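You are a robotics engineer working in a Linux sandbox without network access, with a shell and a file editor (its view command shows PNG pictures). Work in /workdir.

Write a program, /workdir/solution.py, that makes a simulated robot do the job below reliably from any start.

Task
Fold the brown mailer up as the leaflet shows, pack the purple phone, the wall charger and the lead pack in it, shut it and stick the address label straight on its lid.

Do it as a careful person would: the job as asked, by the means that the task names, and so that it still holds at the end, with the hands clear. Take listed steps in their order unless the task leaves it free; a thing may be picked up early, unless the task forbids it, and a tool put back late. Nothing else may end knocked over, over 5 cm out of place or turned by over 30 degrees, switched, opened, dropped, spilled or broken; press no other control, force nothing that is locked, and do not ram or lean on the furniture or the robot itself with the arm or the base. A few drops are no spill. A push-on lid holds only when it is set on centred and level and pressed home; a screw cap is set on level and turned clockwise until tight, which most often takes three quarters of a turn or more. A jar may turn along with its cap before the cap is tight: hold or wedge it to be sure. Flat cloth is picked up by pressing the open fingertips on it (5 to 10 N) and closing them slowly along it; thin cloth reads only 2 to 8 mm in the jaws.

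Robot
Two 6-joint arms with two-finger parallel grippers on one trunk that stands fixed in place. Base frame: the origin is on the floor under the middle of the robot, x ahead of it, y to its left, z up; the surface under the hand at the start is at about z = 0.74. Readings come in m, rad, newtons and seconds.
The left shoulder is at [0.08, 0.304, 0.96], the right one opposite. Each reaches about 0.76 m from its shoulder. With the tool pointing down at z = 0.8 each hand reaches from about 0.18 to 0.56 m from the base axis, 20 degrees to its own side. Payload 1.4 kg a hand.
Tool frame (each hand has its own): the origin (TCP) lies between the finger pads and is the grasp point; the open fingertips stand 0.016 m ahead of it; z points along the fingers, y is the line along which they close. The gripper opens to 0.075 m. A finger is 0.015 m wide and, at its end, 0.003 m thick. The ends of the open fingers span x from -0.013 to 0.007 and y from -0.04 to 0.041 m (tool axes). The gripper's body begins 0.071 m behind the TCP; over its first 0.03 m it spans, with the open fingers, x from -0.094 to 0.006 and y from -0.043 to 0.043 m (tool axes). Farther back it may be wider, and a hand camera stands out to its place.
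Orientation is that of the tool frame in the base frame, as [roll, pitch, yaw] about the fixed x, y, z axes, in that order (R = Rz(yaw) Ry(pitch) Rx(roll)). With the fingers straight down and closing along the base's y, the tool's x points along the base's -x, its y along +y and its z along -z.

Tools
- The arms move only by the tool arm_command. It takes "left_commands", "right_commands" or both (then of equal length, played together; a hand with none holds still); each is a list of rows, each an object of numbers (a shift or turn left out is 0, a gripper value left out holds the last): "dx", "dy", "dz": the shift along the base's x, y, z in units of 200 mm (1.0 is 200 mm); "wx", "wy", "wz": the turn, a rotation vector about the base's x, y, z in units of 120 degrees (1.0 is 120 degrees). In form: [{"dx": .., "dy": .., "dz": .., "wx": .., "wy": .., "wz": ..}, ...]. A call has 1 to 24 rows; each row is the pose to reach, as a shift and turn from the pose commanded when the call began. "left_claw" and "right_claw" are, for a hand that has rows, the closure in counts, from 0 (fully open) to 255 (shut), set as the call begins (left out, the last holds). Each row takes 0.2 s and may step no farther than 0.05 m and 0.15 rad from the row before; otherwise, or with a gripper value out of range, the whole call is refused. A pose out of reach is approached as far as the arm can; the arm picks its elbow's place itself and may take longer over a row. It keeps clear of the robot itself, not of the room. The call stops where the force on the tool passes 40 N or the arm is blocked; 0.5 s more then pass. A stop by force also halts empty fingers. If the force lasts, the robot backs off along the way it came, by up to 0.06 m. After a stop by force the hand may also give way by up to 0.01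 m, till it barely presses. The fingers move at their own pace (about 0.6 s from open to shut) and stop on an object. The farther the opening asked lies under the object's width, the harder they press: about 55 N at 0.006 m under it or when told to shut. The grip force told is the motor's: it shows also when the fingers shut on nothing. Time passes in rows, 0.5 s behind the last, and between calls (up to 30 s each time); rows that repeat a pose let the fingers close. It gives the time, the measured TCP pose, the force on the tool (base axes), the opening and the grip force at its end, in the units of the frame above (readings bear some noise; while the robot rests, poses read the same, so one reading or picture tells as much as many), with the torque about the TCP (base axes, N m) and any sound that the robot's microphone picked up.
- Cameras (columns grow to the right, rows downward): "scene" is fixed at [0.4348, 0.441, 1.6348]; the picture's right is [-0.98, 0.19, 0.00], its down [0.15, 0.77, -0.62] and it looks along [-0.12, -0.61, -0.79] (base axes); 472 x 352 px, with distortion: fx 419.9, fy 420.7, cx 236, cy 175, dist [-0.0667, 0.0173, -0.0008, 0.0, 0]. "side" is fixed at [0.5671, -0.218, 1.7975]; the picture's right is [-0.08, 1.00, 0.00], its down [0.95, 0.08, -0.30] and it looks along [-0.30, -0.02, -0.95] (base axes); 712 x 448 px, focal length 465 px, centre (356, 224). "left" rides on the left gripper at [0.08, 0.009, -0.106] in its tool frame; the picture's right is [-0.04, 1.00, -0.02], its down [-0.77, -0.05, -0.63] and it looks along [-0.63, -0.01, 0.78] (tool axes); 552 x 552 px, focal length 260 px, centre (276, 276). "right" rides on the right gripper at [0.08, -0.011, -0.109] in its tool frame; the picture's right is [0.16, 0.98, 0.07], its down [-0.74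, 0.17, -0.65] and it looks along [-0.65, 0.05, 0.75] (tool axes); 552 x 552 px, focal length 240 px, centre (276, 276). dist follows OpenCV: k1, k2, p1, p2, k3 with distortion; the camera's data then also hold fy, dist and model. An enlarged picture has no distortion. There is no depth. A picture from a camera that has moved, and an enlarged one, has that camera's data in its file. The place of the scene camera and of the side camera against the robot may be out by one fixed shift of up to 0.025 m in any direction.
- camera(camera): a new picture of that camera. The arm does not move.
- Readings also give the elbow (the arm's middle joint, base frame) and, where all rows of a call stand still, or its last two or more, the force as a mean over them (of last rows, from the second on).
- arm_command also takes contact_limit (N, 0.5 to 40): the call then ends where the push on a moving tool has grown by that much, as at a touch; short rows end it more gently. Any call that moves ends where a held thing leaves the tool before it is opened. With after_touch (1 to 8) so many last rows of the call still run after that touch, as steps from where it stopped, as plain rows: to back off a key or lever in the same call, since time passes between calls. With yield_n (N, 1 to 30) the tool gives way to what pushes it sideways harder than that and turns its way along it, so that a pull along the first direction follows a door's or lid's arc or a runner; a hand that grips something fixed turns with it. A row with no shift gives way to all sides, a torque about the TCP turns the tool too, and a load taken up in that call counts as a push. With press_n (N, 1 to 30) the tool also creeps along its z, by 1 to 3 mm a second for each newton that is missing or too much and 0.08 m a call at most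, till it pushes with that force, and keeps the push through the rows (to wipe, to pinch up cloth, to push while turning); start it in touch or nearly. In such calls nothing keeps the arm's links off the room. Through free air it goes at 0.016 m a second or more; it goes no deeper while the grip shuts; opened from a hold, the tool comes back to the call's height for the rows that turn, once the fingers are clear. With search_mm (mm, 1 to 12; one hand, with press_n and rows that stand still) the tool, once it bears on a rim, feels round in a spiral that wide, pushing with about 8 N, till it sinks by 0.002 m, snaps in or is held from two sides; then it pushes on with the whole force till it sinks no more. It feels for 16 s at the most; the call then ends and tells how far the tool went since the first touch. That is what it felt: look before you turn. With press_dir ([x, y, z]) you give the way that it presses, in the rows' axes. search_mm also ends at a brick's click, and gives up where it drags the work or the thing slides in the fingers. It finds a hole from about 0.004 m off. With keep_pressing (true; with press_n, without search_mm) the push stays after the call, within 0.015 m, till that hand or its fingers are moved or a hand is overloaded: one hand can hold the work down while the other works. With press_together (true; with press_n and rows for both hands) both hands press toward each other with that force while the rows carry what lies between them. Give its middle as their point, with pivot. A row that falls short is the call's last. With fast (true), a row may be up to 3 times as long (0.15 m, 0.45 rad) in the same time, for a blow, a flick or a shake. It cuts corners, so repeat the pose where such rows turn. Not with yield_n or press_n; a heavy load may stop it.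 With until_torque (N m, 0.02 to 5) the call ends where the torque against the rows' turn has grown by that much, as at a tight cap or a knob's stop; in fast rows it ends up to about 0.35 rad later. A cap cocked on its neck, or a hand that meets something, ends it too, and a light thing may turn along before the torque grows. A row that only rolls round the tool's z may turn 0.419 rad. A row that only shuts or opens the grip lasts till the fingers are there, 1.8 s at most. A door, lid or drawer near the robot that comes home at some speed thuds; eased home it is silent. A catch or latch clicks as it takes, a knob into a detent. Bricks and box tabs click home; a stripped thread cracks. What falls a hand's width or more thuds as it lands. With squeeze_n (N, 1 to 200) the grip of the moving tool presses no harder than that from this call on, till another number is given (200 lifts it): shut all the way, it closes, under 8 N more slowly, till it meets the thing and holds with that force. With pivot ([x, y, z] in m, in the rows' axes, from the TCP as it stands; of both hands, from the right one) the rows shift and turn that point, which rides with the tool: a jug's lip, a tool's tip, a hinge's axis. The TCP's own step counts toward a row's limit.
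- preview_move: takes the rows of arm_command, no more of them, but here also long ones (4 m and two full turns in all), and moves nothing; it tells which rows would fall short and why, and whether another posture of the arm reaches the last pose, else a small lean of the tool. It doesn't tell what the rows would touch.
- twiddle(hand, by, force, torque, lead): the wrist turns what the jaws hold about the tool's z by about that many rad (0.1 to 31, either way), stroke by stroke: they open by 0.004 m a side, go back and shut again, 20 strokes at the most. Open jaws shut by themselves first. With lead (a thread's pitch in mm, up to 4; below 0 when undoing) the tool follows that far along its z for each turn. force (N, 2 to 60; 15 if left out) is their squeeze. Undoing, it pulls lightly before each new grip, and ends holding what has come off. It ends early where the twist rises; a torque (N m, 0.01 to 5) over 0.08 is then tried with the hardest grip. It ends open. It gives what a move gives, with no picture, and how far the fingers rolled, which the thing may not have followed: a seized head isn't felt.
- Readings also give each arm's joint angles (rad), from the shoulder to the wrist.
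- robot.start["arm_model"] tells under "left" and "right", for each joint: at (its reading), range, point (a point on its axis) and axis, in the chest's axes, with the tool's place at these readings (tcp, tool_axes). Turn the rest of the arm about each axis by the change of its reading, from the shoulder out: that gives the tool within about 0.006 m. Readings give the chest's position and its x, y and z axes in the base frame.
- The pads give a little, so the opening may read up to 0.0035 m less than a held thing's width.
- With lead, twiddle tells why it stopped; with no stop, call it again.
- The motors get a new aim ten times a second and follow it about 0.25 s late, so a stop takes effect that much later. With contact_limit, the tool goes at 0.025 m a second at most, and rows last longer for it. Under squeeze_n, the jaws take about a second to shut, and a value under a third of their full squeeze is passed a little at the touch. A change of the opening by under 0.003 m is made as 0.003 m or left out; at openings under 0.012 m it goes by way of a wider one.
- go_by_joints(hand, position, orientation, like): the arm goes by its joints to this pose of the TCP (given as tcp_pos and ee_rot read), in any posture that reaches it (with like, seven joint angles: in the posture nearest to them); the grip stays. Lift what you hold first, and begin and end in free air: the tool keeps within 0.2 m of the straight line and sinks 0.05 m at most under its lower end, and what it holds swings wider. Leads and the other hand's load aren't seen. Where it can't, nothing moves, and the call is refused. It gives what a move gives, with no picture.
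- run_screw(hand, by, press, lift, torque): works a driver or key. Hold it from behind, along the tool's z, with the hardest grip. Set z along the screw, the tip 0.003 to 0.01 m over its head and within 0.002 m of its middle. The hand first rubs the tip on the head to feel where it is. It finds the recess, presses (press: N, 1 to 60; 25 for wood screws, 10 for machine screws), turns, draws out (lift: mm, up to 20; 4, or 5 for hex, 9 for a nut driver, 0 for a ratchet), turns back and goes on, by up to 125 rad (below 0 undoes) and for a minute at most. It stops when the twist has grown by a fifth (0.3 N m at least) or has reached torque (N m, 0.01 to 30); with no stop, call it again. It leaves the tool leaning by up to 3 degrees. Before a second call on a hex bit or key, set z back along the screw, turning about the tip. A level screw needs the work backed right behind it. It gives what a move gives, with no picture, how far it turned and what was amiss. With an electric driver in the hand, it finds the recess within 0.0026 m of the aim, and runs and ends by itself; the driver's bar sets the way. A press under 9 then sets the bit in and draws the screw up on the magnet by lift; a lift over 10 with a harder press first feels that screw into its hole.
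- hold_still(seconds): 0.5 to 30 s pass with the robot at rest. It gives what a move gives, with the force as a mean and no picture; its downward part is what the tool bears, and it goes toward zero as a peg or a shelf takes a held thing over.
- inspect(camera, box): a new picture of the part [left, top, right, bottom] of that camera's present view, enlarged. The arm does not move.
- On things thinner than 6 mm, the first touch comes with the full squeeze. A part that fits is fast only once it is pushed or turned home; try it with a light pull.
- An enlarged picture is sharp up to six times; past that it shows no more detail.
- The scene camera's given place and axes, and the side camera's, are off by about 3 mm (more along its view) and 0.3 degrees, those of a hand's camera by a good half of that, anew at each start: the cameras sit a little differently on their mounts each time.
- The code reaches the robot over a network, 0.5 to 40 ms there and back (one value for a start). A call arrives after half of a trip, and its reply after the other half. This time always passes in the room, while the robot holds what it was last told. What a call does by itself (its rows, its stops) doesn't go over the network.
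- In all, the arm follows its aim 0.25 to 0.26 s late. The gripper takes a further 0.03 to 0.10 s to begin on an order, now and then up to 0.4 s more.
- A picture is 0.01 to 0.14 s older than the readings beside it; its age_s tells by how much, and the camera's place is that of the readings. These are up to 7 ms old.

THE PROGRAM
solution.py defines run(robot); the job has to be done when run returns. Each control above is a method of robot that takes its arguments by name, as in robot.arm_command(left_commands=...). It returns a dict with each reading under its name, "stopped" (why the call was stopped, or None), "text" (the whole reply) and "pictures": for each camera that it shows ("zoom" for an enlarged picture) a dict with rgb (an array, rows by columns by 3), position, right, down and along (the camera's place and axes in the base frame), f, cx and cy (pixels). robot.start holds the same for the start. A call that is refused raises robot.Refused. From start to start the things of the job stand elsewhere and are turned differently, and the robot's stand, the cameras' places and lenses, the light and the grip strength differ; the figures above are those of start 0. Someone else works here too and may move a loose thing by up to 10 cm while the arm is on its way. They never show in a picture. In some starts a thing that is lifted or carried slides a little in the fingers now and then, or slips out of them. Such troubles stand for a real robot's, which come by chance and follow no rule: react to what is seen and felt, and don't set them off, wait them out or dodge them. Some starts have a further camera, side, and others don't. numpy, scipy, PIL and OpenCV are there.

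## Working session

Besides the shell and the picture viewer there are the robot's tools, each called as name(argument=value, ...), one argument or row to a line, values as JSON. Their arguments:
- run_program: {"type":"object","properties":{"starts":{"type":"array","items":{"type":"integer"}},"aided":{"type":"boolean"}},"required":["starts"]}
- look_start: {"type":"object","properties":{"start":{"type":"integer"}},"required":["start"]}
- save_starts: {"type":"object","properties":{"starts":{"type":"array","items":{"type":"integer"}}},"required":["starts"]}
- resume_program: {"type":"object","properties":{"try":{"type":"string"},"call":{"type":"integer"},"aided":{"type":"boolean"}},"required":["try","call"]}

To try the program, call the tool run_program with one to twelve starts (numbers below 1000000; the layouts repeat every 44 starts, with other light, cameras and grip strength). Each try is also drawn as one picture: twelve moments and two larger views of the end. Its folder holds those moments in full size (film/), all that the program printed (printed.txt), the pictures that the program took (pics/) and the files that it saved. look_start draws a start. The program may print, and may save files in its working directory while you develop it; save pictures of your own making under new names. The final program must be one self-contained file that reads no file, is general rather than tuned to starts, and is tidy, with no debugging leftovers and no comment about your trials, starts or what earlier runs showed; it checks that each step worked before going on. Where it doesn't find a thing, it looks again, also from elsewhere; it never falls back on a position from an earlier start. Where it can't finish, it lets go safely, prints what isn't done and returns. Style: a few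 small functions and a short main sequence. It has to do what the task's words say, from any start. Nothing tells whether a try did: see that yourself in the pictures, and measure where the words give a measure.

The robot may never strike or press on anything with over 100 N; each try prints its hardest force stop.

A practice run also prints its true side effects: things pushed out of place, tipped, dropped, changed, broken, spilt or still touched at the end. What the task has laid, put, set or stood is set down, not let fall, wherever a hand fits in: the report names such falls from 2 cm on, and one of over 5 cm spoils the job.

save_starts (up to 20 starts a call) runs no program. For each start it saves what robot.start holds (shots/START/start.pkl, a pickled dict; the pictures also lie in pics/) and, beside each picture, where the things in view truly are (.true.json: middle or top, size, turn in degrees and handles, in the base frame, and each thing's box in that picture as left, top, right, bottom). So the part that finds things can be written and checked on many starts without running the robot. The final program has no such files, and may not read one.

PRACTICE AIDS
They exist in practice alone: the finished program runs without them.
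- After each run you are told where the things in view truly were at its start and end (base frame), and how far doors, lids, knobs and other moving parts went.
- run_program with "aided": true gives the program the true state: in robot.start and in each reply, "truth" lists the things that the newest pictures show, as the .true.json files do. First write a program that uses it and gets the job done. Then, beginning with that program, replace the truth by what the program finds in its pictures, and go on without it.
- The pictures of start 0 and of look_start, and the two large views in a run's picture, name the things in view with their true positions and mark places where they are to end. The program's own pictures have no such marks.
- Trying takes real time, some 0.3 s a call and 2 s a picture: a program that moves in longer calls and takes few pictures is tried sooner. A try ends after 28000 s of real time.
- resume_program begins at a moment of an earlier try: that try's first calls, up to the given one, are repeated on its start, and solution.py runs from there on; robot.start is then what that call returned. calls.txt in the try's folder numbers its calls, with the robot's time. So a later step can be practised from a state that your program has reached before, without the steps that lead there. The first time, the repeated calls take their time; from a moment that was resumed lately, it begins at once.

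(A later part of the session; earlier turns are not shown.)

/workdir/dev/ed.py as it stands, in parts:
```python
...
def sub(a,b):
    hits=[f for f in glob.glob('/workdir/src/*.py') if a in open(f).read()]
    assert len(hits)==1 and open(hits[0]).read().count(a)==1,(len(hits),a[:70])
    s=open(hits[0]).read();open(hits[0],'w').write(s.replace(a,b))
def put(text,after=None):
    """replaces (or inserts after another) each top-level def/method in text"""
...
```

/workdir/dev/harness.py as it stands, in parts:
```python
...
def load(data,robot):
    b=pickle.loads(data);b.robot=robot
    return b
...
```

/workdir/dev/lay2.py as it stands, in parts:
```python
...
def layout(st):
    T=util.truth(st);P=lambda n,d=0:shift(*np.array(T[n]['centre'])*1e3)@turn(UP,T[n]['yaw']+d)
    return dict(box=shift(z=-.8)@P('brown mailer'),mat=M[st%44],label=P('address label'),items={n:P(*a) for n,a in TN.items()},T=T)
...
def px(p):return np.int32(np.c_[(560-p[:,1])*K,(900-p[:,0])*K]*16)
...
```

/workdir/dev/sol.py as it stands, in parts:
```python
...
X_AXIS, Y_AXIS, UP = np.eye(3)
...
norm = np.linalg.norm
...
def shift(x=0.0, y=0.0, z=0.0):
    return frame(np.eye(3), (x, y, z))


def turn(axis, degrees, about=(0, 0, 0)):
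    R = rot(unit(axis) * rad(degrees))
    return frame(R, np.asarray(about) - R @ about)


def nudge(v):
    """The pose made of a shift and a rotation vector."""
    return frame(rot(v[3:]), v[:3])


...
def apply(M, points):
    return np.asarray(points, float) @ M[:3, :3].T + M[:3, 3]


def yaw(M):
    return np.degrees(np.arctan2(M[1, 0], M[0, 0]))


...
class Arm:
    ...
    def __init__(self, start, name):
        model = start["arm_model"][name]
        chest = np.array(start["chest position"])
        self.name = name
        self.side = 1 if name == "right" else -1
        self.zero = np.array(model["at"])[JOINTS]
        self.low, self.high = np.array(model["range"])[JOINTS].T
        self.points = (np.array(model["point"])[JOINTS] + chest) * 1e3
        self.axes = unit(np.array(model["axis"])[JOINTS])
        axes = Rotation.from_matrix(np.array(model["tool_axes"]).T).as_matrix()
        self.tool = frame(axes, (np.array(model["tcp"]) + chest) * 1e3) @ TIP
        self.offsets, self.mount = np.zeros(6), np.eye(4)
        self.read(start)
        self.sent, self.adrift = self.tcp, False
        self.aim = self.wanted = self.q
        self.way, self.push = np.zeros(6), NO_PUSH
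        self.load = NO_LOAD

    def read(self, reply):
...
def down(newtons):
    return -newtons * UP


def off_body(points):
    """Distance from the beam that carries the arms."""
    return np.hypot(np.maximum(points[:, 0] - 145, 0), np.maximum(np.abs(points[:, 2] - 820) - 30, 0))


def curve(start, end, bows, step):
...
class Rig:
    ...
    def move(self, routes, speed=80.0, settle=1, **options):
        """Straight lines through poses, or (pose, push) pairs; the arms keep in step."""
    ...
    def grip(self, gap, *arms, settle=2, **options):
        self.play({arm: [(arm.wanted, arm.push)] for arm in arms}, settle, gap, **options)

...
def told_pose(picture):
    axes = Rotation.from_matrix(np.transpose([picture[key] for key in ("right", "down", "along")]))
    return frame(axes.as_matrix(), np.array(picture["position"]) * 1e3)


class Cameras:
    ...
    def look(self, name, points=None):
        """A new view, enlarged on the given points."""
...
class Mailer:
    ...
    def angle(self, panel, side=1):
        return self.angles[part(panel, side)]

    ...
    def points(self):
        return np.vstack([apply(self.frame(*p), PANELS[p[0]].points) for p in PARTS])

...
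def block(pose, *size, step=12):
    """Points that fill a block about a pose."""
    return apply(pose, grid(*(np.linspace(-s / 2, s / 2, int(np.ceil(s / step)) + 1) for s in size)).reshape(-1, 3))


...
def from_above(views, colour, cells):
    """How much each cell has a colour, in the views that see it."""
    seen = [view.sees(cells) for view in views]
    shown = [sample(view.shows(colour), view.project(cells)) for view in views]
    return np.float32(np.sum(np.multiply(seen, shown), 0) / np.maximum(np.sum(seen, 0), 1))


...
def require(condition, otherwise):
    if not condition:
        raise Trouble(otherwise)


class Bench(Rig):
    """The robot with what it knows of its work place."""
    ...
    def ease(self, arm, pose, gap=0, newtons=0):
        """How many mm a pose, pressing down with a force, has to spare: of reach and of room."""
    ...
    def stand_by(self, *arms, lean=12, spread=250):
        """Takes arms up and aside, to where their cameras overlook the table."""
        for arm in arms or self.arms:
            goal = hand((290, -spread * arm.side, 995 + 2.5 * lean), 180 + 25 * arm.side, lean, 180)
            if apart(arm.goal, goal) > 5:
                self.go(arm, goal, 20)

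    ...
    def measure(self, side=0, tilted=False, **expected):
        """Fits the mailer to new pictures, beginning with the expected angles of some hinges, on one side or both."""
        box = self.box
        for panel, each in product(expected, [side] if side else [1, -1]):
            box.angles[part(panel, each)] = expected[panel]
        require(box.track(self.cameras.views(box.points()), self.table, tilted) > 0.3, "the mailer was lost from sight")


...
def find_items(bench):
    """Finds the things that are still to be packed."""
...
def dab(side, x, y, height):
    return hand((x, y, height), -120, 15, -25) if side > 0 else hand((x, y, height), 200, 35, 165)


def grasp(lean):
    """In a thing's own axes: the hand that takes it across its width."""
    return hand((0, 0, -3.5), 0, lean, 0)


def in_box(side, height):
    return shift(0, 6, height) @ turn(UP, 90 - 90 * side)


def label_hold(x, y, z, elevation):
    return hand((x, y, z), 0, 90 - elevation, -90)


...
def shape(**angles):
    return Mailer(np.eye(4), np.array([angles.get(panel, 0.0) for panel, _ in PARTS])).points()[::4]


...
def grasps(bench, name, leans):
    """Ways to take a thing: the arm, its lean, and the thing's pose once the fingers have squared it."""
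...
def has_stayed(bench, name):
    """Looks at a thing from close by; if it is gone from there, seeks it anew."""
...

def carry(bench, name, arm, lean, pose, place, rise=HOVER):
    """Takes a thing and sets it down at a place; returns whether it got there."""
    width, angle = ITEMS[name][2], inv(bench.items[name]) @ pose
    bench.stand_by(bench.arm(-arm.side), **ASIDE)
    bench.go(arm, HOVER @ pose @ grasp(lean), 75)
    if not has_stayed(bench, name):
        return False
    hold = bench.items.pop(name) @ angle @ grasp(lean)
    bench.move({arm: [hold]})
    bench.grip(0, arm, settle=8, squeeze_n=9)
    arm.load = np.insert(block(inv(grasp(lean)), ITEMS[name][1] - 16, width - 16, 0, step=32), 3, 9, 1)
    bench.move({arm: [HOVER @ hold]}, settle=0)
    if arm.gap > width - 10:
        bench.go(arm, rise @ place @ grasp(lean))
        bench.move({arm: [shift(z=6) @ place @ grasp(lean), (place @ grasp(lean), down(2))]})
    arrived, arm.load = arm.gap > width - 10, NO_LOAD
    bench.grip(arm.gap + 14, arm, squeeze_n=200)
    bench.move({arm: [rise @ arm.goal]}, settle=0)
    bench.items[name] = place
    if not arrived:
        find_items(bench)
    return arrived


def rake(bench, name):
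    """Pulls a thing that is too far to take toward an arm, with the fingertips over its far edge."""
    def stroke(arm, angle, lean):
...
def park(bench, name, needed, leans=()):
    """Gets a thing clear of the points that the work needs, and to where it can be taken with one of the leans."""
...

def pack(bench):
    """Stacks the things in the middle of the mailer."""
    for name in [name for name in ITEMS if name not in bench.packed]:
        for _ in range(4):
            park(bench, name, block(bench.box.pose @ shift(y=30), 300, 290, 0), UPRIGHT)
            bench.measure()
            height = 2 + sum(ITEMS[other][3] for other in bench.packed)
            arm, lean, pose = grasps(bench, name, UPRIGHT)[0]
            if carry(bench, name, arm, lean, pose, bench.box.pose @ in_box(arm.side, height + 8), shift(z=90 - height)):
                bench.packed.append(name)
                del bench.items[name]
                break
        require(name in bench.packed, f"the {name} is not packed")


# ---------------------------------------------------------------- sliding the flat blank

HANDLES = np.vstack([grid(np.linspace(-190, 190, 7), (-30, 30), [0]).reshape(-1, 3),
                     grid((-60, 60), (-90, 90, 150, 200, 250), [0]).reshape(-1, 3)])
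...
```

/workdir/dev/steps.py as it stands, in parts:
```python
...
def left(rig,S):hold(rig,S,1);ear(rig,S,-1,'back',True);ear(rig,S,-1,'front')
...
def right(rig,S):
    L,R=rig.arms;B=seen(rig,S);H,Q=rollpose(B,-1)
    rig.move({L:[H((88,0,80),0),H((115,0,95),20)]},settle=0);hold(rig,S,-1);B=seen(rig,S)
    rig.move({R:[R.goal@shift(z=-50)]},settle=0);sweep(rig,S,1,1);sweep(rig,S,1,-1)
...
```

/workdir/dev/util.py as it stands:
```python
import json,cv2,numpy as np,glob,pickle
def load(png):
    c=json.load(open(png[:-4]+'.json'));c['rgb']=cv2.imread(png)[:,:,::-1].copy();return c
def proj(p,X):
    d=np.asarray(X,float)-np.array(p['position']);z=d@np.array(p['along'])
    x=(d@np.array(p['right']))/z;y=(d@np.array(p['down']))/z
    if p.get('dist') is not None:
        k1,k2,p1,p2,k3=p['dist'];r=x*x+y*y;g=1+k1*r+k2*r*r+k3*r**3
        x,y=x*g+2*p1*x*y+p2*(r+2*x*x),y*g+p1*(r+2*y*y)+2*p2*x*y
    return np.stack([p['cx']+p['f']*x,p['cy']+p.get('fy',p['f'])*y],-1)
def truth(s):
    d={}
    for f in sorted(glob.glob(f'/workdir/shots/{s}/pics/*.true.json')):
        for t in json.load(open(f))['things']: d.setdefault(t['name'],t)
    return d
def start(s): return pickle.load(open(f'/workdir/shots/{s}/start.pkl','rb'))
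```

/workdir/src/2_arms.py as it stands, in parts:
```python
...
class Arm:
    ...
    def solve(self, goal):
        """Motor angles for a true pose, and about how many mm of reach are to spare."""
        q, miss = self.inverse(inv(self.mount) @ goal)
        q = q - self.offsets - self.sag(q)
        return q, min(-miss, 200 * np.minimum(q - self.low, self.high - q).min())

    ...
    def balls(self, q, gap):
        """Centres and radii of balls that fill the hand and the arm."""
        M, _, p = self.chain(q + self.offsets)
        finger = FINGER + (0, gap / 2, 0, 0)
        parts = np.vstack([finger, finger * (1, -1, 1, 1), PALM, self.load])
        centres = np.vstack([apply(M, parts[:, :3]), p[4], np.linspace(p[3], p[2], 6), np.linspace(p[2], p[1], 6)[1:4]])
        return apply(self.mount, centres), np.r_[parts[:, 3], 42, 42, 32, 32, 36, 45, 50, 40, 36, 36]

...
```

```bash
cd /workdir && cat src/3_cameras.py; sed -n 1,92p src/5_survey.py
```

```text
# ---------------------------------------------------------------- cameras

# Colours as log(red / green) + i log(blue / green): hue, its tolerance and the least saturation.
HUES = {"card": (-56, 30, 0.14), "mat": (-150, 35, 0.14), "phone": (63, 25, 0.25), "lead pack": (148, 22, 0.3)}
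CARD_TONES = np.array([0.17, 0, -0.25])


class View:
    """A picture, with its camera's true pose and what the arms hide of it."""

    def __init__(self, picture, pose, tint, balls):
        self.pose, self.focal = pose, picture["f"]
        self.eye = pose[:3, 3]
        self.centre = np.array([picture["cx"], picture["cy"]]) - 0.5
        self.rgb = cv2.GaussianBlur(np.float32(picture["rgb"]), (0, 0), 0.7) + 8
        self.tones = np.log(self.rgb) - np.float32(tint)
        self.card = self.shows("card")
        rows, columns = self.card.shape
        pixels = grid(np.arange(0, rows + 4, 4), np.arange(0, columns + 4, 4))[..., ::-1]
        rays = unit(np.insert(pixels - self.centre, 2, self.focal, -1))
        self.sight = np.full(rays.shape[:2], 1e4, np.float32)
        for centre, radius in zip(apply(inv(pose), balls[0]), balls[1] + 3):
            if norm(centre) > radius + 8:
                covered = rays @ centre > np.sqrt(centre @ centre - radius ** 2)
                self.sight[covered] = np.minimum(self.sight[covered], norm(centre) - radius)
        self.sight = cv2.erode(self.sight, np.ones((3, 3)), borderValue=0)

    def shows(self, kind):
        """For each pixel, how well it has this colour (0 to 1)."""
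        red, green, blue = np.moveaxis(self.tones, -1, 0)
        chroma = red - green + 1j * (blue - green)
        if kind == "thing":
            return np.clip(1 - self.card - self.shows("mat"), 0, 1)
        if kind == "white":
            return np.clip(np.minimum((0.2 - np.abs(chroma)) * 12, (blue + 0.05) * 6), 0, 1)
        if kind == "dark":
            return np.clip(np.minimum((0.3 - np.abs(chroma - 0.15j)) * 12, (-0.2 - green) * 6), 0, 1)
        hue, tolerance, saturation = HUES[kind]
        error = np.abs(np.angle(chroma * np.exp(-1j * rad(hue)), deg=True))
        return np.float32(np.clip(0.5 + np.minimum((tolerance - error) / 16, (np.abs(chroma) - saturation) * 12), 0, 1))

    def project(self, points):
        local = (points - self.eye) @ self.pose[:3, :3]
        return self.centre + self.focal * local[..., :2] / np.maximum(local[..., 2:], 1)

    def sees(self, points):
        return sample(self.sight, self.project(points) / 4) > norm(points - self.eye, axis=-1)

    def card_edges(self, points, along, across, bare, radius):
        """Looks across expected edges of card for real ones: how far off they are, and how clear.

        bare tells for each whether no other card should lie behind it.
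        """
        ticks = np.arange(-14, 15)
        steps = np.maximum(radius / 11, 0.8 * norm(points - self.eye, axis=1) / self.focal)[:, None]
        spots = points[:, None] + (ticks * steps)[..., None] * across[:, None]
        lanes = [self.project(spots + k * along[:, None]) for k in (-1.2, 0, 1.2)]
        rgb, card = (np.mean([sample(image, lane) for lane in lanes], 0) for image in (self.rgb, self.card))
        slope = norm(rgb[:, 3:-1] - rgb[:, 1:-3], axis=2)
        before, peak, after = slope[:, :-2], slope[:, 1:-1], slope[:, 2:]
        misses = (ticks[3:-3] + 0.5 * (after - before) / np.maximum(2 * peak - before - after, 1e-3)) * steps
        clear = np.clip(peak / norm(rgb[:, 3:-3] + 10, axis=2) * 12 - 0.4, 0, 1) * (peak >= np.maximum(before, after))
        free = self.sees(spots)
        clear *= card[:, :-6] * (1 - card[:, 6:] * bare[:, None]) * free[:, :-6] * free[:, 6:]
        clear *= np.clip(1 - (misses / np.maximum(radius, 2 * steps)) ** 2 / 1.5, 0, 1)
        best = np.arange(len(points)), clear.argmax(1)
        return misses[best], clear[best]


def told_pose(picture):
    axes = Rotation.from_matrix(np.transpose([picture[key] for key in ("right", "down", "along")]))
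    return frame(axes.as_matrix(), np.array(picture["position"]) * 1e3)


class Cameras:
    """Takes pictures and puts right what the cameras' data are out by."""

    def __init__(self, rig):
        self.rig = rig
        self.first = rig.robot.start["pictures"]
        self.carriers = {arm.name: arm for arm in rig.arms}
        self.fixed = [name for name in self.first if name not in self.carriers]
        self.trusted = list(self.first)
        self.tints = {name: np.zeros(3) for name in self.first}
        self.fixes = {name: np.eye(4) for name in self.first}
        self.seats = {name: told_pose(picture) for name, picture in self.first.items()}
        for name, arm in self.carriers.items():
            self.seats[name] = inv(arm.tcp @ TIP) @ self.seats[name]

    def pose(self, name):
        carrier = self.carriers[name].pose if name in self.carriers else np.eye(4)
        return carrier @ self.seats[name] @ self.fixes[name]

    def look(self, name, points=None):
        """A new view, enlarged on the given points."""
        first = self.first[name]
        size = np.array(first["rgb"].shape[1::-1])
        low, high = 0 * size, size
        if points is not None:
            local = apply(inv(self.pose(name)), points)
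            pixels = (first["cx"], first["cy"]) + first["f"] * local[:, :2] / np.maximum(local[:, 2:], 1)
            low = np.clip(pixels.min(0) - 16, 0, size - 40)
            high = np.clip(pixels.max(0) + 16, low + 40, size)
        picture = self.rig.robot.inspect(camera=name, box=[int(v) for v in (*low, *high)])["pictures"]["zoom"]
        if name in self.carriers:
            self.carriers[name].locate(told_pose(picture) @ inv(TIP @ self.seats[name]))
        balls = [np.concatenate(parts) for parts in zip(*(arm.balls(arm.q, arm.gap) for arm in self.rig.arms))]
        return View(picture, self.pose(name), self.tints[name], balls)

    def views(self, points):
        """New views from all cameras; those that are fixed are enlarged on the points."""
        return [self.look(name, points if name in self.fixed else None) for name in self.trusted]


# ---------------------------------------------------------------- finding things

MAT = np.array([456, 736])
BLANK_MIDDLE = shift(y=70)
BLANK = Mailer(np.eye(4)).points()
# Colour, length, width and height of the things to pack, in the order in which they are stacked.
ITEMS = {"phone": ("phone", 112, 48, 15), "lead pack": ("lead pack", 70, 48, 16), "charger": ("white", 56, 34, 16)}
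LABEL_HEIGHT = 75
# How far an arm's joint offsets, its mount (shift, tilt) and its camera's seat may be from what is read.
ARM_ERRORS = np.r_[0.02, 0.008, 0.008, [0.03] * 3, [7] * 3, 0.006, 0.008, [2.5] * 3, [0.002] * 3]


def block(pose, *size, step=12):
    """Points that fill a block about a pose."""
    return apply(pose, grid(*(np.linspace(-s / 2, s / 2, int(np.ceil(s / step)) + 1) for s in size)).reshape(-1, 3))


def distance(points, others):
    return cKDTree(others).query(points)[0]


def surroundings(shape, near, far):
    """Points in a band round a flat shape."""
    points = block(shift(*shape.mean(0)), *np.ptp(shape[:, :2], axis=0) * 1.2 + 2 * far, 0, step=near)
    return points[np.abs(distance(points, shape) - (near + far) / 2) < (far - near) / 2]


def cells_about(pose, length, width, step):
    return apply(pose, grid(np.arange(-length / 2, length / 2, step), np.arange(-width / 2, width / 2, step), [0])[:, :, 0])


def from_above(views, colour, cells):
    """How much each cell has a colour, in the views that see it."""
    seen = [view.sees(cells) for view in views]
    shown = [sample(view.shows(colour), view.project(cells)) for view in views]
    return np.float32(np.sum(np.multiply(seen, shown), 0) / np.maximum(np.sum(seen, 0), 1))


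def match(cells, evidence, inside, outside, angles):
    """The score and pose at which evidence is highest inside a shape and lowest outside it."""
    axes = np.array([cells[1, 0] - cells[0, 0], cells[0, 1] - cells[0, 0]])
    reach = int(norm(np.vstack([inside, outside]), axis=1).max() / norm(axes[0])) + 1
    best = (-np.inf, None)
    for angle in angles:
        kernel = np.zeros((2 * reach + 1,) * 2, np.float32)
        for points, sign in ((inside, 1), (outside, -1)):
            at = apply(turn(UP, angle), points) @ axes.T / dot(axes, axes) + reach + 0.5
            np.add.at(kernel, tuple(np.int32(at.T)), sign / len(points))
        _, score, _, at = cv2.minMaxLoc(cv2.filter2D(np.float32(evidence), -1, kernel, borderType=cv2.BORDER_CONSTANT))
        if score > best[0]:
            best = score, shift(*cells[at[::-1]]) @ turn(UP, angle)
    return best


def find_blank(view, height):
    cells = cells_about(shift(450, -60, height), 900, 1320, 6)
    evidence = from_above([view], "card", cells) - from_above([view], "mat", cells)
    return match(cells, evidence, BLANK, surroundings(BLANK, 7, 25), range(0, 360, 4))


def find_mat(views, height):
    cells = cells_about(shift(450, -60, height), 1000, 1400, 5)
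    mat = block(np.eye(4), *MAT, 0, step=5)
    border = mat[(np.abs(mat[:, :2]) > MAT / 2 - 30).any(1)]
    return match(cells, from_above(views, "mat", cells), border, surroundings(mat, 5, 30), range(-60, 60))


def find_item(views, name, cells, allowed):
    """The score and pose, with x along it, of one of the things to pack."""
    colour, length, width, _ = ITEMS[name]
    shape = block(np.eye(4), length - 2, width - 2, 0, step=2)
    evidence = np.mean([np.minimum(from_above(views, kind, cells - 6 * UP), from_above(views, kind, cells + 6 * UP))
                        for kind in (colour, "thing")], 0)
    return match(cells, evidence * allowed, shape, surroundings(shape, 2, 12), range(0, 180, 3))


def find_label(views, cells, angles):
    """The score and pose of the label, with its y pointing into the feeder."""
    label, feeder = block(np.eye(4), 59, 84, 0, step=1), block(shift(y=45), 110, 100, 0, step=1)
    margin = label[(np.abs(label[:, :2]) > (22, 35)).any(1)]
    evidence = from_above(views, "white", cells) - from_above(views, "dark", cells)
    return match(cells, evidence, margin, feeder[distance(feeder, label) > 0.9], angles)


def fit_blank(view, pose):
    """The flat blank's exact pose as one view has it, or None."""
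    blank = Mailer(pose)
    for radii in ((45, 30, 18, 10), (5, 3), (2,), (2,)):
        count, share = blank.fit([view], radii, (40, 40, 20, 4, 4, 8), 0.001, outline=True)
    return blank.pose if count > 90 and share > 0.55 else None
```

```bash
cd /workdir && cat > src/93_main.py <<'E'
# ---------------------------------------------------------------- the job

JOB = {"finding the things": (calibrate_on_blank, map_room, find_items, plan_spots),
       "folding the mailer": (raise_front_wall, raise_back_wall, fold_left_side, fold_right_side),
       "packing it": (pack,),
       "shutting it": (fold_wings, fold_tuck, shut_lid),
       "sticking the label on": (stick_label,)}


def put_back(bench, arm):
    """Returns what a hand carries to where it was taken from."""
    if arm.source is not None:
        source, arm.source = arm.source, None
        bench.go(arm, HOVER @ source)
        bench.move({arm: [source]}, speed=40)
    arm.load = NO_LOAD


def let_go(bench):
    """Gets both hands empty and clear, as far as that can be done."""
    for action, arm in product((put_back, Bench.release, Bench.stand_by), bench.arms):
        try:
            action(bench, arm)
        except (Trouble, bench.robot.Refused) as trouble:
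            print(f"While letting go: {trouble}")


def take_stock(bench):
    """Sees anew how things stand."""
    if bench.spots:
        for side in {1, -1} - set(bench.latched):
            bench.measure(side, top=min(bench.box.angle("top", side), 30))
        bench.measure()
        find_items(bench)


def achieve(bench, steps):
    """Runs steps, which skip what is done already, and begins them again after a trouble."""
    for attempt in range(4):
        try:
            for step in (take_stock,) * (attempt > 0) + steps:
                step(bench)
            return True
        except (Trouble, bench.robot.Refused) as trouble:
            print(f"Trouble: {trouble}")
            let_go(bench)
    return False


def run(robot):
    bench, undone = Bench(robot), list(JOB)
    while undone and achieve(bench, JOB[undone[0]]):
        undone.pop(0)
    print("Not done: " + ", ".join(undone) if undone else "Done.")
E
./py <<'E'
from ed import *
sub("        self.load = NO_LOAD\n","        self.load, self.source = NO_LOAD, None\n")
put('''
def carry(bench, name, arm, lean, pose, place, rise=HOVER):
    """Takes a thing and sets it down at a place; returns whether it got there."""
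    (colour, length, width, _), angle = ITEMS[name], inv(bench.items[name]) @ pose
    bench.stand_by(bench.arm(-arm.side), **ASIDE)
    bench.go(arm, HOVER @ pose @ grasp(lean), 75)
    if not has_stayed(bench, name):
        return False
    source = bench.items.pop(name) @ angle @ grasp(lean)
    bench.move({arm: [source]})
    bench.grip(0, arm, settle=8, squeeze_n=9)
    arm.load, arm.source = np.insert(block(inv(grasp(lean)), length - 16, width - 16, 0, step=32), 3, 9, 1), source
    bench.move({arm: [HOVER @ source]}, settle=0)
    if arm.gap > width - 10:
        bench.go(arm, rise @ place @ grasp(lean))
    if arm.gap > width - 10:
        bench.move({arm: [shift(z=6) @ place @ grasp(lean), (place @ grasp(lean), down(2))]})
    arrived, arm.load, arm.source = arm.gap > width - 10, NO_LOAD, None
    bench.grip(arm.gap + 14, arm, squeeze_n=200)
    bench.move({arm: [rise @ arm.goal]}, settle=2)
    bench.items[name], face = place, block(place, length, width, 0, step=4)
    if arrived and from_above([bench.cameras.look(arm.name)], colour, face).mean() > 0.2:
        return True
    find_items(bench)
    return False
''')
put('''
def pack(bench):
    """Stacks the things in the middle of the mailer."""
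    def is_inside(name):
        return (np.abs(apply(inv(bench.box.pose), bench.items[name][:3, 3])[:2]) < (75, 45)).all()

    for name in [name for name in ITEMS if name not in bench.packed]:
        for _ in range(5):
            if not is_inside(name):
                park(bench, name, block(bench.box.pose @ shift(y=30), 300, 290, 0), UPRIGHT)
                bench.measure()
                height = 2 + sum(ITEMS[other][3] for other in bench.packed)
                arm, lean, pose = grasps(bench, name, UPRIGHT)[0]
                carry(bench, name, arm, lean, pose, bench.box.pose @ in_box(arm.side, height + 8), shift(z=90 - height))
        require(is_inside(name), f"the {name} is not packed")
        bench.packed.append(name)
        del bench.items[name]
''')
E
./show carry | head -5; ./last 1 633 800 088 | head -40
```

```text
def carry(bench, name, arm, lean, pose, place, rise=HOVER):
    """Takes a thing and sets it down at a place; returns whether it got there."""
    (colour, length, width, _), angle = ITEMS[name], inv(bench.items[name]) @ pose
    bench.stand_by(bench.arm(-arm.side), **ASIDE)
    bench.go(arm, HOVER @ pose @ grasp(lean), 75)
#633 shut_lid7 |r g0/40 f0 0 0 p-2 -39 109
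#637 shut_lid8 LOOK4 [373 14 -87] : e0 2 1 lw-13 lt+6 q0.79 ~rfe79 rbe81 lbe84 ri98
== #633 shut_lid t817 [373 14 -87] 
#639 take_label9 |r g28/0 f0 0 0 p295 57 78
#640 take_label10 |r g0/52 f1 1 -2 p295 59 83
#641 take_label11 |r g0/52 f1 2 -1 p289 36 162
MOVED 642 address label -58 265 -23
#646 stick_labe5 LOOK5 [373 14 -87] : e0 1 1 rw-10 lt+6 q0.79 ~lfe99 rbe97 lbe84 ri98
MOVED 647 address label -6 -2 -46
#647 stick_labe6 |r g0/52 f0 0 0 p29 -28 76
#649 stick_labe8 |l g0/40 f1 0 -4 p26 25 64
MOVED 650 address label -2 0 -3
#650 stick_labe9 [372 14 -87] |r g12/0 f0 0 0 p29 -27 76
MOVED 651 address label -1 0 -7
#651 stick_labe10 |r g12/0 f0 -1 1 p29 -57 77
MOVED 652 address label 0 0 -2
#652 stick_labe11 |r g12/0 f0 0 0 p118 -57 125|l g0/40 f-1 0 2 p27 25 77
#653 stick_labe13 |l g0/40 f1 1 -2 p23 -9 62
#654 stick_labe14 |l g0/41 f0 0 1 p28 -2 77
#655 stick_labe13 |l g0/40 f1 1 -3 p7 -32 61
#656 stick_labe14 |l g0/40 f0 0 1 p14 -26 81
#657 stick_labe13 |l g0/41 f1 1 -2 p39 -33 61
#658 stick_labe14 |l g0/40 f-1 0 3 p44 -30 74
#659 stick_labe13 |l g0/40 f2 0 -5 p39 31 63
#660 stick_labe14 |l g0/40 f1 0 -1 p40 33 80
#661 stick_labe13 |l g0/41 f2 0 -5 p9 30 63
#662 stick_labe14 |l g0/40 f1 0 -1 p10 32 76
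== #664 stick_label t875 [372 14 -87] 
```

```bash
cd /workdir && cat dev/lay2.py | head -30; cat dev/clr.py | head -40; cat > dev/lab.py <<'E'
from lay2 import *
import sol
for st in range(44):
    l=layout(st)
    class Rb:start=util.start(st)
    b=Bench(Rb());b.table=l['box'][2,3];L=l['label']
    for a in b.arms:a.mount=shift(*a.points[0])@nudge(np.r_[0,0,0,0,-.012,0])@shift(*-a.points[0])
    b.fixtures=cKDTree(np.vstack([block(L@shift(0,41,-37.5),120,118,75),block(L,60,85,0)]))
    route=[shift(y=-45,z=13),shift(y=-25),np.eye(4),shift(z=48),shift(y=-20,z=88)]
    o=[]
    for sw in (0,20,-20,40,-40,60,-60):
        o.append(max(min(b.ease(b.right,L@s@turn(UP,sw,(0,-30,0))@label_hold(0,-30,2,e),28) for s in route) for e in (35,45)))
    if o[0]<-5:print(st,np.round(L[:2,3]),round(yaw(L)),np.round(o))
    else:print(st,end=' ')
E
./py dev/lab.py
```

```text
from sol import *
import util,pickle,sys
M=pickle.load(open('/workdir/dev/mats.pkl','rb'))
TN={'phone':('purple phone',90),'lead pack':('lead pack',0),'charger':('wall charger',0)}
def layout(st):
    T=util.truth(st);P=lambda n,d=0:shift(*np.array(T[n]['centre'])*1e3)@turn(UP,T[n]['yaw']+d)
    return dict(box=shift(z=-.8)@P('brown mailer'),mat=M[st%44],label=P('address label'),items={n:P(*a) for n,a in TN.items()},T=T)
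K=.19;SZ=(150,235)
def canvas():return np.full(SZ+(3,),255,np.uint8)
def px(p):return np.int32(np.c_[(560-p[:,1])*K,(900-p[:,0])*K]*16)
def poly(im,p,c):cv2.fillPoly(im,[px(p)],c,cv2.LINE_AA,4)
def rect(P,a,b):return apply(P,np.array([(-1,-1,0),(1,-1,0),(1,1,0),(-1,1,0)])*(a/2,b/2,0))
def drawbox(im,box,c=(120,170,210)):
    for p,s in PARTS:
        o=np.array(OUTLINES[p]);o=np.vstack([o,o[::-1]*(-1,1)]) if p in SPINE else o
        poly(im,apply(box.frame(p,s),np.insert(o,2,0,1)),c)
COL={'phone':(200,0,160),'lead pack':(0,160,0),'charger':(0,0,255)}
def draw(st,box=None,items=None,pts=np.zeros((0,3))):
    l=layout(st);im=canvas();poly(im,rect(l['mat'],*MAT),(225,235,225));[cv2.circle(im,tuple(p),20,(170,200,255),-1,8,4) for p in px(pts)];drawbox(im,box or Mailer(l['box']))
    poly(im,rect(l['label']@shift(0,41),120,118),(60,60,60));poly(im,rect(l['label'],60,85),(200,200,200))
    for n,t in l['T'].items():
        if 'leaf' in n or 'stand' in n:poly(im,rect(shift(*np.array(t['centre'])*1e3)@turn(UP,t['yaw']),*np.maximum(np.array(t['size'][:2])*1e3,10)),(255,100,0))
    for n,P in(items or l['items']).items():poly(im,rect(P,*ITEMS[n][1:3]),COL[n])
    for y in(300,-300):cv2.circle(im,tuple(px(np.array([[60,y]]))[0]),int(520*K*16),(0,0,0),1,cv2.LINE_AA,4)
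    cv2.circle(im,tuple(px(np.array([[385,0]]))[0]),32,(0,0,0),-1,cv2.LINE_AA,4)
    cv2.putText(im,str(st),(2,14),0,.5,(0,0,0));im[-1]=0;im[:,-1]=0;return im
def sheet(ims,n=7):
    ims=ims+[canvas()]*(-len(ims)%n);cv2.imwrite('/tmp/m.png',np.vstack([np.hstack(ims[i:i+n]) for i in range(0,len(ims),n)]))
if __name__=='__main__':sheet([draw(s) for s in range(44)]);print([n for n in layout(0)['T'] if 'mailer' not in n])
from harness import *
def balls(M,gap):
    f=FINGER+(0,gap/2,0,0);p=np.vstack([f,f*(1,-1,1,1),PALM]);return apply(M,p[:,:3]),p[:,3],p
def mk(**a):return Mailer(np.eye(4),np.array([a.get(p,0.) for p,_ in PARTS]))
def clr(M,gap,box,panels=('lid','wing','tuck','back','front')):
    c,r,p=balls(M,gap);o=''
    for n in panels:
        P=np.vstack([apply(box.frame(*q),PANELS[n].points) for q in PARTS if q[0]==n]);d=cKDTree(P).query(c)[0]-r;o+=f'{n} {d.min():.0f} ({fmt(p[d.argmin(),:3])})  ' if d.min()<25 else ''
    return o
def along(Ms,gap,box,panels):
    T=cKDTree(np.vstack([apply(box.frame(*q),PANELS[q[0]].points) for q in PARTS if q[0] in panels]));o=[]
    for a,b in zip(Ms,Ms[1:]):
        d=[]
        for t in np.linspace(0,1,9):c,r,p=balls(between(a,b,t),gap);d.append(((T.query(c)[0]-r).min(),(c[:,2]-r)[p[:,2]<-10].min()))
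        o.append('%.0f/%.0f'%tuple(np.min(d,0)))
    return ' '.join(o)
_st=pickle.load(open('/workdir/shots/1/start.pkl','rb'));A={s:Arm(_st,n) for s,n in((-1,'left'),(1,'right'))}
def spot(x,y,w):return shift(x,y,745)@turn(UP,w)
def why(s,P):
    a=A[s];q,sp=a.solve(P);m=200*np.minimum(q-a.low,a.high-q);return f"{sp:.0f}{'r' if sp<m.min()-1e-6 else 'j%d'%m.argmin()}"
0 [ 164. -503.] -114 [-212.  -92. -136.  -31.  -51.  -29.  -29.]
1 2 [ 372. -549.] -76 [-177. -158.  -58.  -63.   -4.  -53.   -4.]
3 4 5 6 7 8 9 [ 462. -362.] -66 [ -45. -166.   -4. -163.   -3.  -65.   -3.]
10 [ 380. -252.] -74 [ -14.  -16.   -4. -156.   -3. -158.   -3.]
11 12 13 [ 239. -412.] -72 [-105.  -38. -191.  -29.  -87.  -26.  -29.]
14 [ 484. -478.] -77 [ -46. -164.   -4. -165.   -3.  -66.   -4.]
15 16 17 18 [ 524. -438.] -47 [-185. -146.  -69.  -83.   -5. -103.   -5.]
19 20 21 22 23 24 25 26 27 28 29 30 31 32 33 34 35 36 [ 505. -342.] -60 [ -47. -166.   -4. -162.   -3.  -65.   -4.]
37 38 39 40 41 42 43 
```

```bash
cd /workdir; ./py - <<'E'
import cv2,numpy as np
a=cv2.imread('shots/0/pics/000_side.png') if __import__('os').path.exists('shots/0/pics/000_side.png') else None
import pickle
s=pickle.load(open('shots/0/start.pkl','rb'))
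a=s['pictures']['side']['rgb'];b=s['pictures']['scene']['rgb']
b=cv2.resize(b,(int(b.shape[1]*448/352),448))
cv2.imwrite('/tmp/m.png',np.hstack([a,b])[:,:,::-1])
E
```

```text
(no output)
```

View /tmp/m.png

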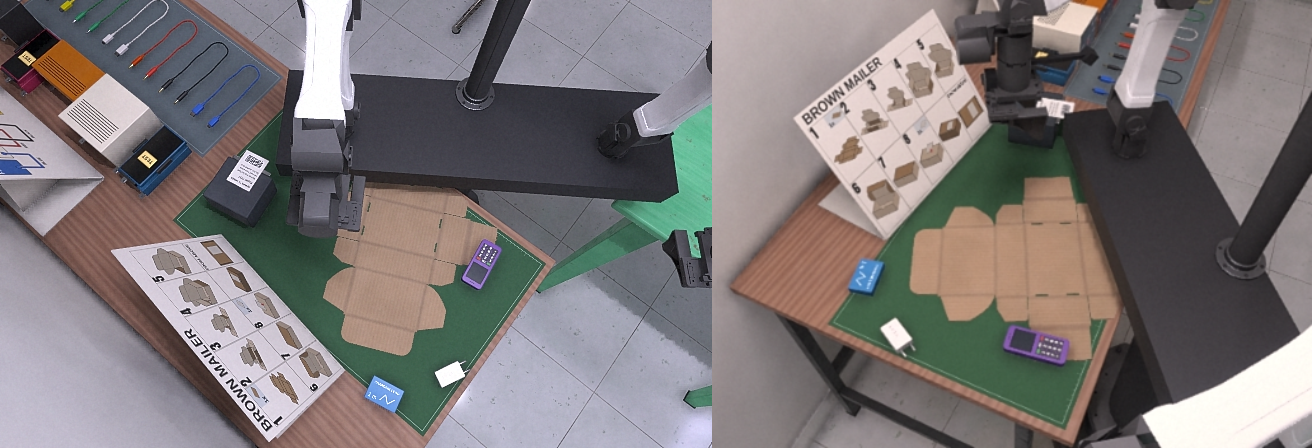

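```bash
cd /workdir && ./py - <<'E'
from sol import *
import pickle
s=pickle.load(open('shots/0/start.pkl','rb'));p=s['pictures']['side'];P=told_pose(p)
for px in((278,175),(678,199),(289,70)):
    r=P[:3,:3]@np.array([px[0]-p['cx'],px[1]-p['cy'],p['f']]);print(P[:3,3]+r*(850-P[2,3])/r[2])
E
./py <<'E'
from ed import *
put('''
def off_body(points):
    """Distance from the beam that carries the arms."""
    return norm(np.maximum(np.abs(points - (0, 0, 820)) - (145, 415, 30), 0), axis=1)
''')
E
./build; cat > dev/lab.py <<'E'
from lay2 import *
import sol
for st in (0,2,9,10,13,14,18,36):
    l=layout(st)
    class Rb:start=util.start(st)
    b=Bench(Rb());b.table=l['box'][2,3];L=l['label']
    for a in b.arms:a.mount=shift(*a.points[0])@nudge(np.r_[0,0,0,0,-.012,0])@shift(*-a.points[0])
    b.fixtures=cKDTree(np.vstack([block(L@shift(0,41,-37.5),120,118,75)]))
    route=[shift(y=-45,z=13),shift(y=-25),np.eye(4),shift(z=48),shift(y=-20,z=88)]
    print(st,np.round(L[:2,3]),round(yaw(L)))
    for cam in (0,180):
      print('  ',cam,*[np.int32([min(b.ease(b.right,L@s@turn(UP,sw,(0,-30,0))@label_hold(0,-30,2,e)@turn(UP,cam),28) for s in route) for sw in (-60,-40,-20,0,20,40,60)]) for e in (35,50)])
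E
./py dev/lab.py
```

```text
[ 170.88445734 -422.06838413  850.        ]
[158.52600168 451.14387049 850.        ]
[-100.47613444 -430.9003497   850.        ]
0 [ 164. -503.] -114
   0 [ -36 -218 -192 -212  -91  -29   -3] [ -17  -23  -98 -201 -168  -85  -28]
   180 [-226  -52  -28   -8    2    5   -3] [-23 -10 -14   6   7   8   0]
2 [ 372. -549.] -76
   0 [  -3    8  -57 -193 -157  -62  -89] [   1    9  -61 -169 -196 -107  -38]
   180 [   9   12   12   12   12  -59 -119] [  9  10  10   9   9 -10 -85]
9 [ 462. -362.] -66
   0 [  -4    6   12  -45 -180 -163  -65] [   0    8   10  -49 -158 -201 -110]
   180 [  7  11  12  11  11   7 -35] [ 7 10 10  9  9  9  1]
10 [ 380. -252.] -74
   0 [  -4    6  -17  -51  -32 -187 -157] [   0    7    8    3  -12 -141 -207]
   180 [-193  -31  -51  -19   10    6   -4] [-145  -16    3    8    8    8    0]
13 [ 239. -412.] -72
   0 [-154 -205 -191 -104  -38   -8  -20] [ -18  -52 -203 -193 -101  -40   -3]
   180 [-89 -31 -24   2   6   4 -22] [-22 -22 -15   2   6   8   0]
14 [ 484. -478.] -77
   0 [  -3    6   12  -46 -173 -164  -66] [   1    9   11  -54 -158 -198 -109]
   180 [  7  10  12  12  12   7 -76] [  7  11  11  10  10  10 -46]
18 [ 524. -438.] -47
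   0 [  -1    8  -68 -197 -146  -99 -127] [   3   10  -77 -179 -181  -95  -91]
   180 [   8   11   13   14  -28  -82 -120] [  9  12  12  12 -10 -58 -91]
36 [ 505. -342.] -60
   0 [  -3    6   12  -47 -177 -162  -64] [   1    9   11  -55 -159 -197 -108]
   180 [  7  10  12  12  12   7 -80] [  7  11  11  10  10  10 -47]
```

```bash
cd /workdir && sed -i 's/(145, 415, 30)/(145, 440, 30)/' src/2_arms.py && ./build && cat > dev/lab2.py <<'E'
from lay2 import *
class Rb:start=util.start(1)
b=Bench(Rb());B=shift(373,14,742)@turn(UP,-88);b.fixtures=cKDTree(np.zeros((1,3)))
for a in b.arms:a.mount=shift(*a.points[0])@nudge(np.r_[0,0,0,0,-.012,0])@shift(*-a.points[0])
d,s=b.left.balls(b.left.solve(B@dab(-1,30,25,63))[0],0)
for cam in (0,180):
  for e in (35,45,55):
    o=[]
    for sw in (-60,-40,-30,-20,0,20,40,50,60):
        h=turn(UP,sw,(0,-30,0))@label_hold(0,-30,2,e)@turn(UP,cam)
        P=[B@shift(30,y,z)@turn(X_AXIS,t,(0,-30,0))@h for y,z,t in((15,138,3),(1,74,5),(-30,78,5))]
        c,r=b.right.balls(b.right.solve(P[1])[0],0)
        o.append('%4.0f/%3.0f'%(min(b.ease(b.right,p,12) for p in P),(norm(c[:,None]-d,axis=2)-r[:,None]-s).min()))
    print(cam,e,*o)
E
./py dev/lab2.py; sed -i 's/for sw in (-60,-40,-20,0,20,40,60)/for sw in (-40,-30,-20,0,20,40,50,60)/; s/(35,50)/(35,45)/; s/(0,2,9,10,13,14,18,36)/(0,2,13,18)/' dev/lab.py; ./py dev/lab.py
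```

```text
0 35  -76/  2    9/ 19   10/ 30   15/ 44   14/ 47    9/ 47   12/ 47   14/ 46   20/ 46
0 45  -52/ -9   29/ 19   31/ 28   36/ 40   40/ 46   23/ 46   15/ 46   16/ 46   21/ 45
0 55  -13/-20   48/ 14   51/ 22   57/ 31   55/ 44   32/ 45   22/ 45   23/ 45   26/ 45
180 35  -40/ -3 -129/ 37 -193/ 47 -213/ 47  -69/ 47   13/ 47    9/ 46   11/ 46   16/ 42
180 45  -71/ 10 -159/ 36 -214/ 46 -200/ 46  -78/ 46   23/ 46   28/ 45   29/ 43   33/ 30
180 55  -98/ 21 -183/ 38 -213/ 46 -183/ 46  -78/ 45   18/ 45   48/ 40   47/ 26   48/ 13
0 [ 164. -503.] -114
   0 [-218 -207 -192 -212  -91  -31  -29  -23] [ -51  -36 -136 -216 -143  -66  -38  -17]
   180 [-52 -31 -31 -27  -2   2   2  -3] [-26 -29 -28 -20   4   8   3  -1]
2 [ 372. -549.] -76
   0 [   8   -3  -57 -193 -157  -62  -55  -89] [   9  -10  -61 -176 -185  -93  -58  -53]
   180 [  12   13   12   12   12  -59 -106 -119] [ 11  11  11  10  10 -24 -68 -96]
13 [ 239. -412.] -72
   0 [-205 -207 -191 -104  -38  -29  -15  -20] [ -87 -195 -207 -164  -80  -29  -18  -11]
   180 [-31 -31 -31 -22 -11  -4 -10 -22] [-26 -26 -26 -22 -11  -4  -1  -1]
18 [ 524. -438.] -47
   0 [   8  -17  -68 -197 -146  -99 -115 -127] [   9  -28  -76 -185 -171  -83  -91 -103]
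   180 [  11   12   13   14  -28  -82 -101 -120] [  12   13   13   12  -14  -64  -85 -101]
```

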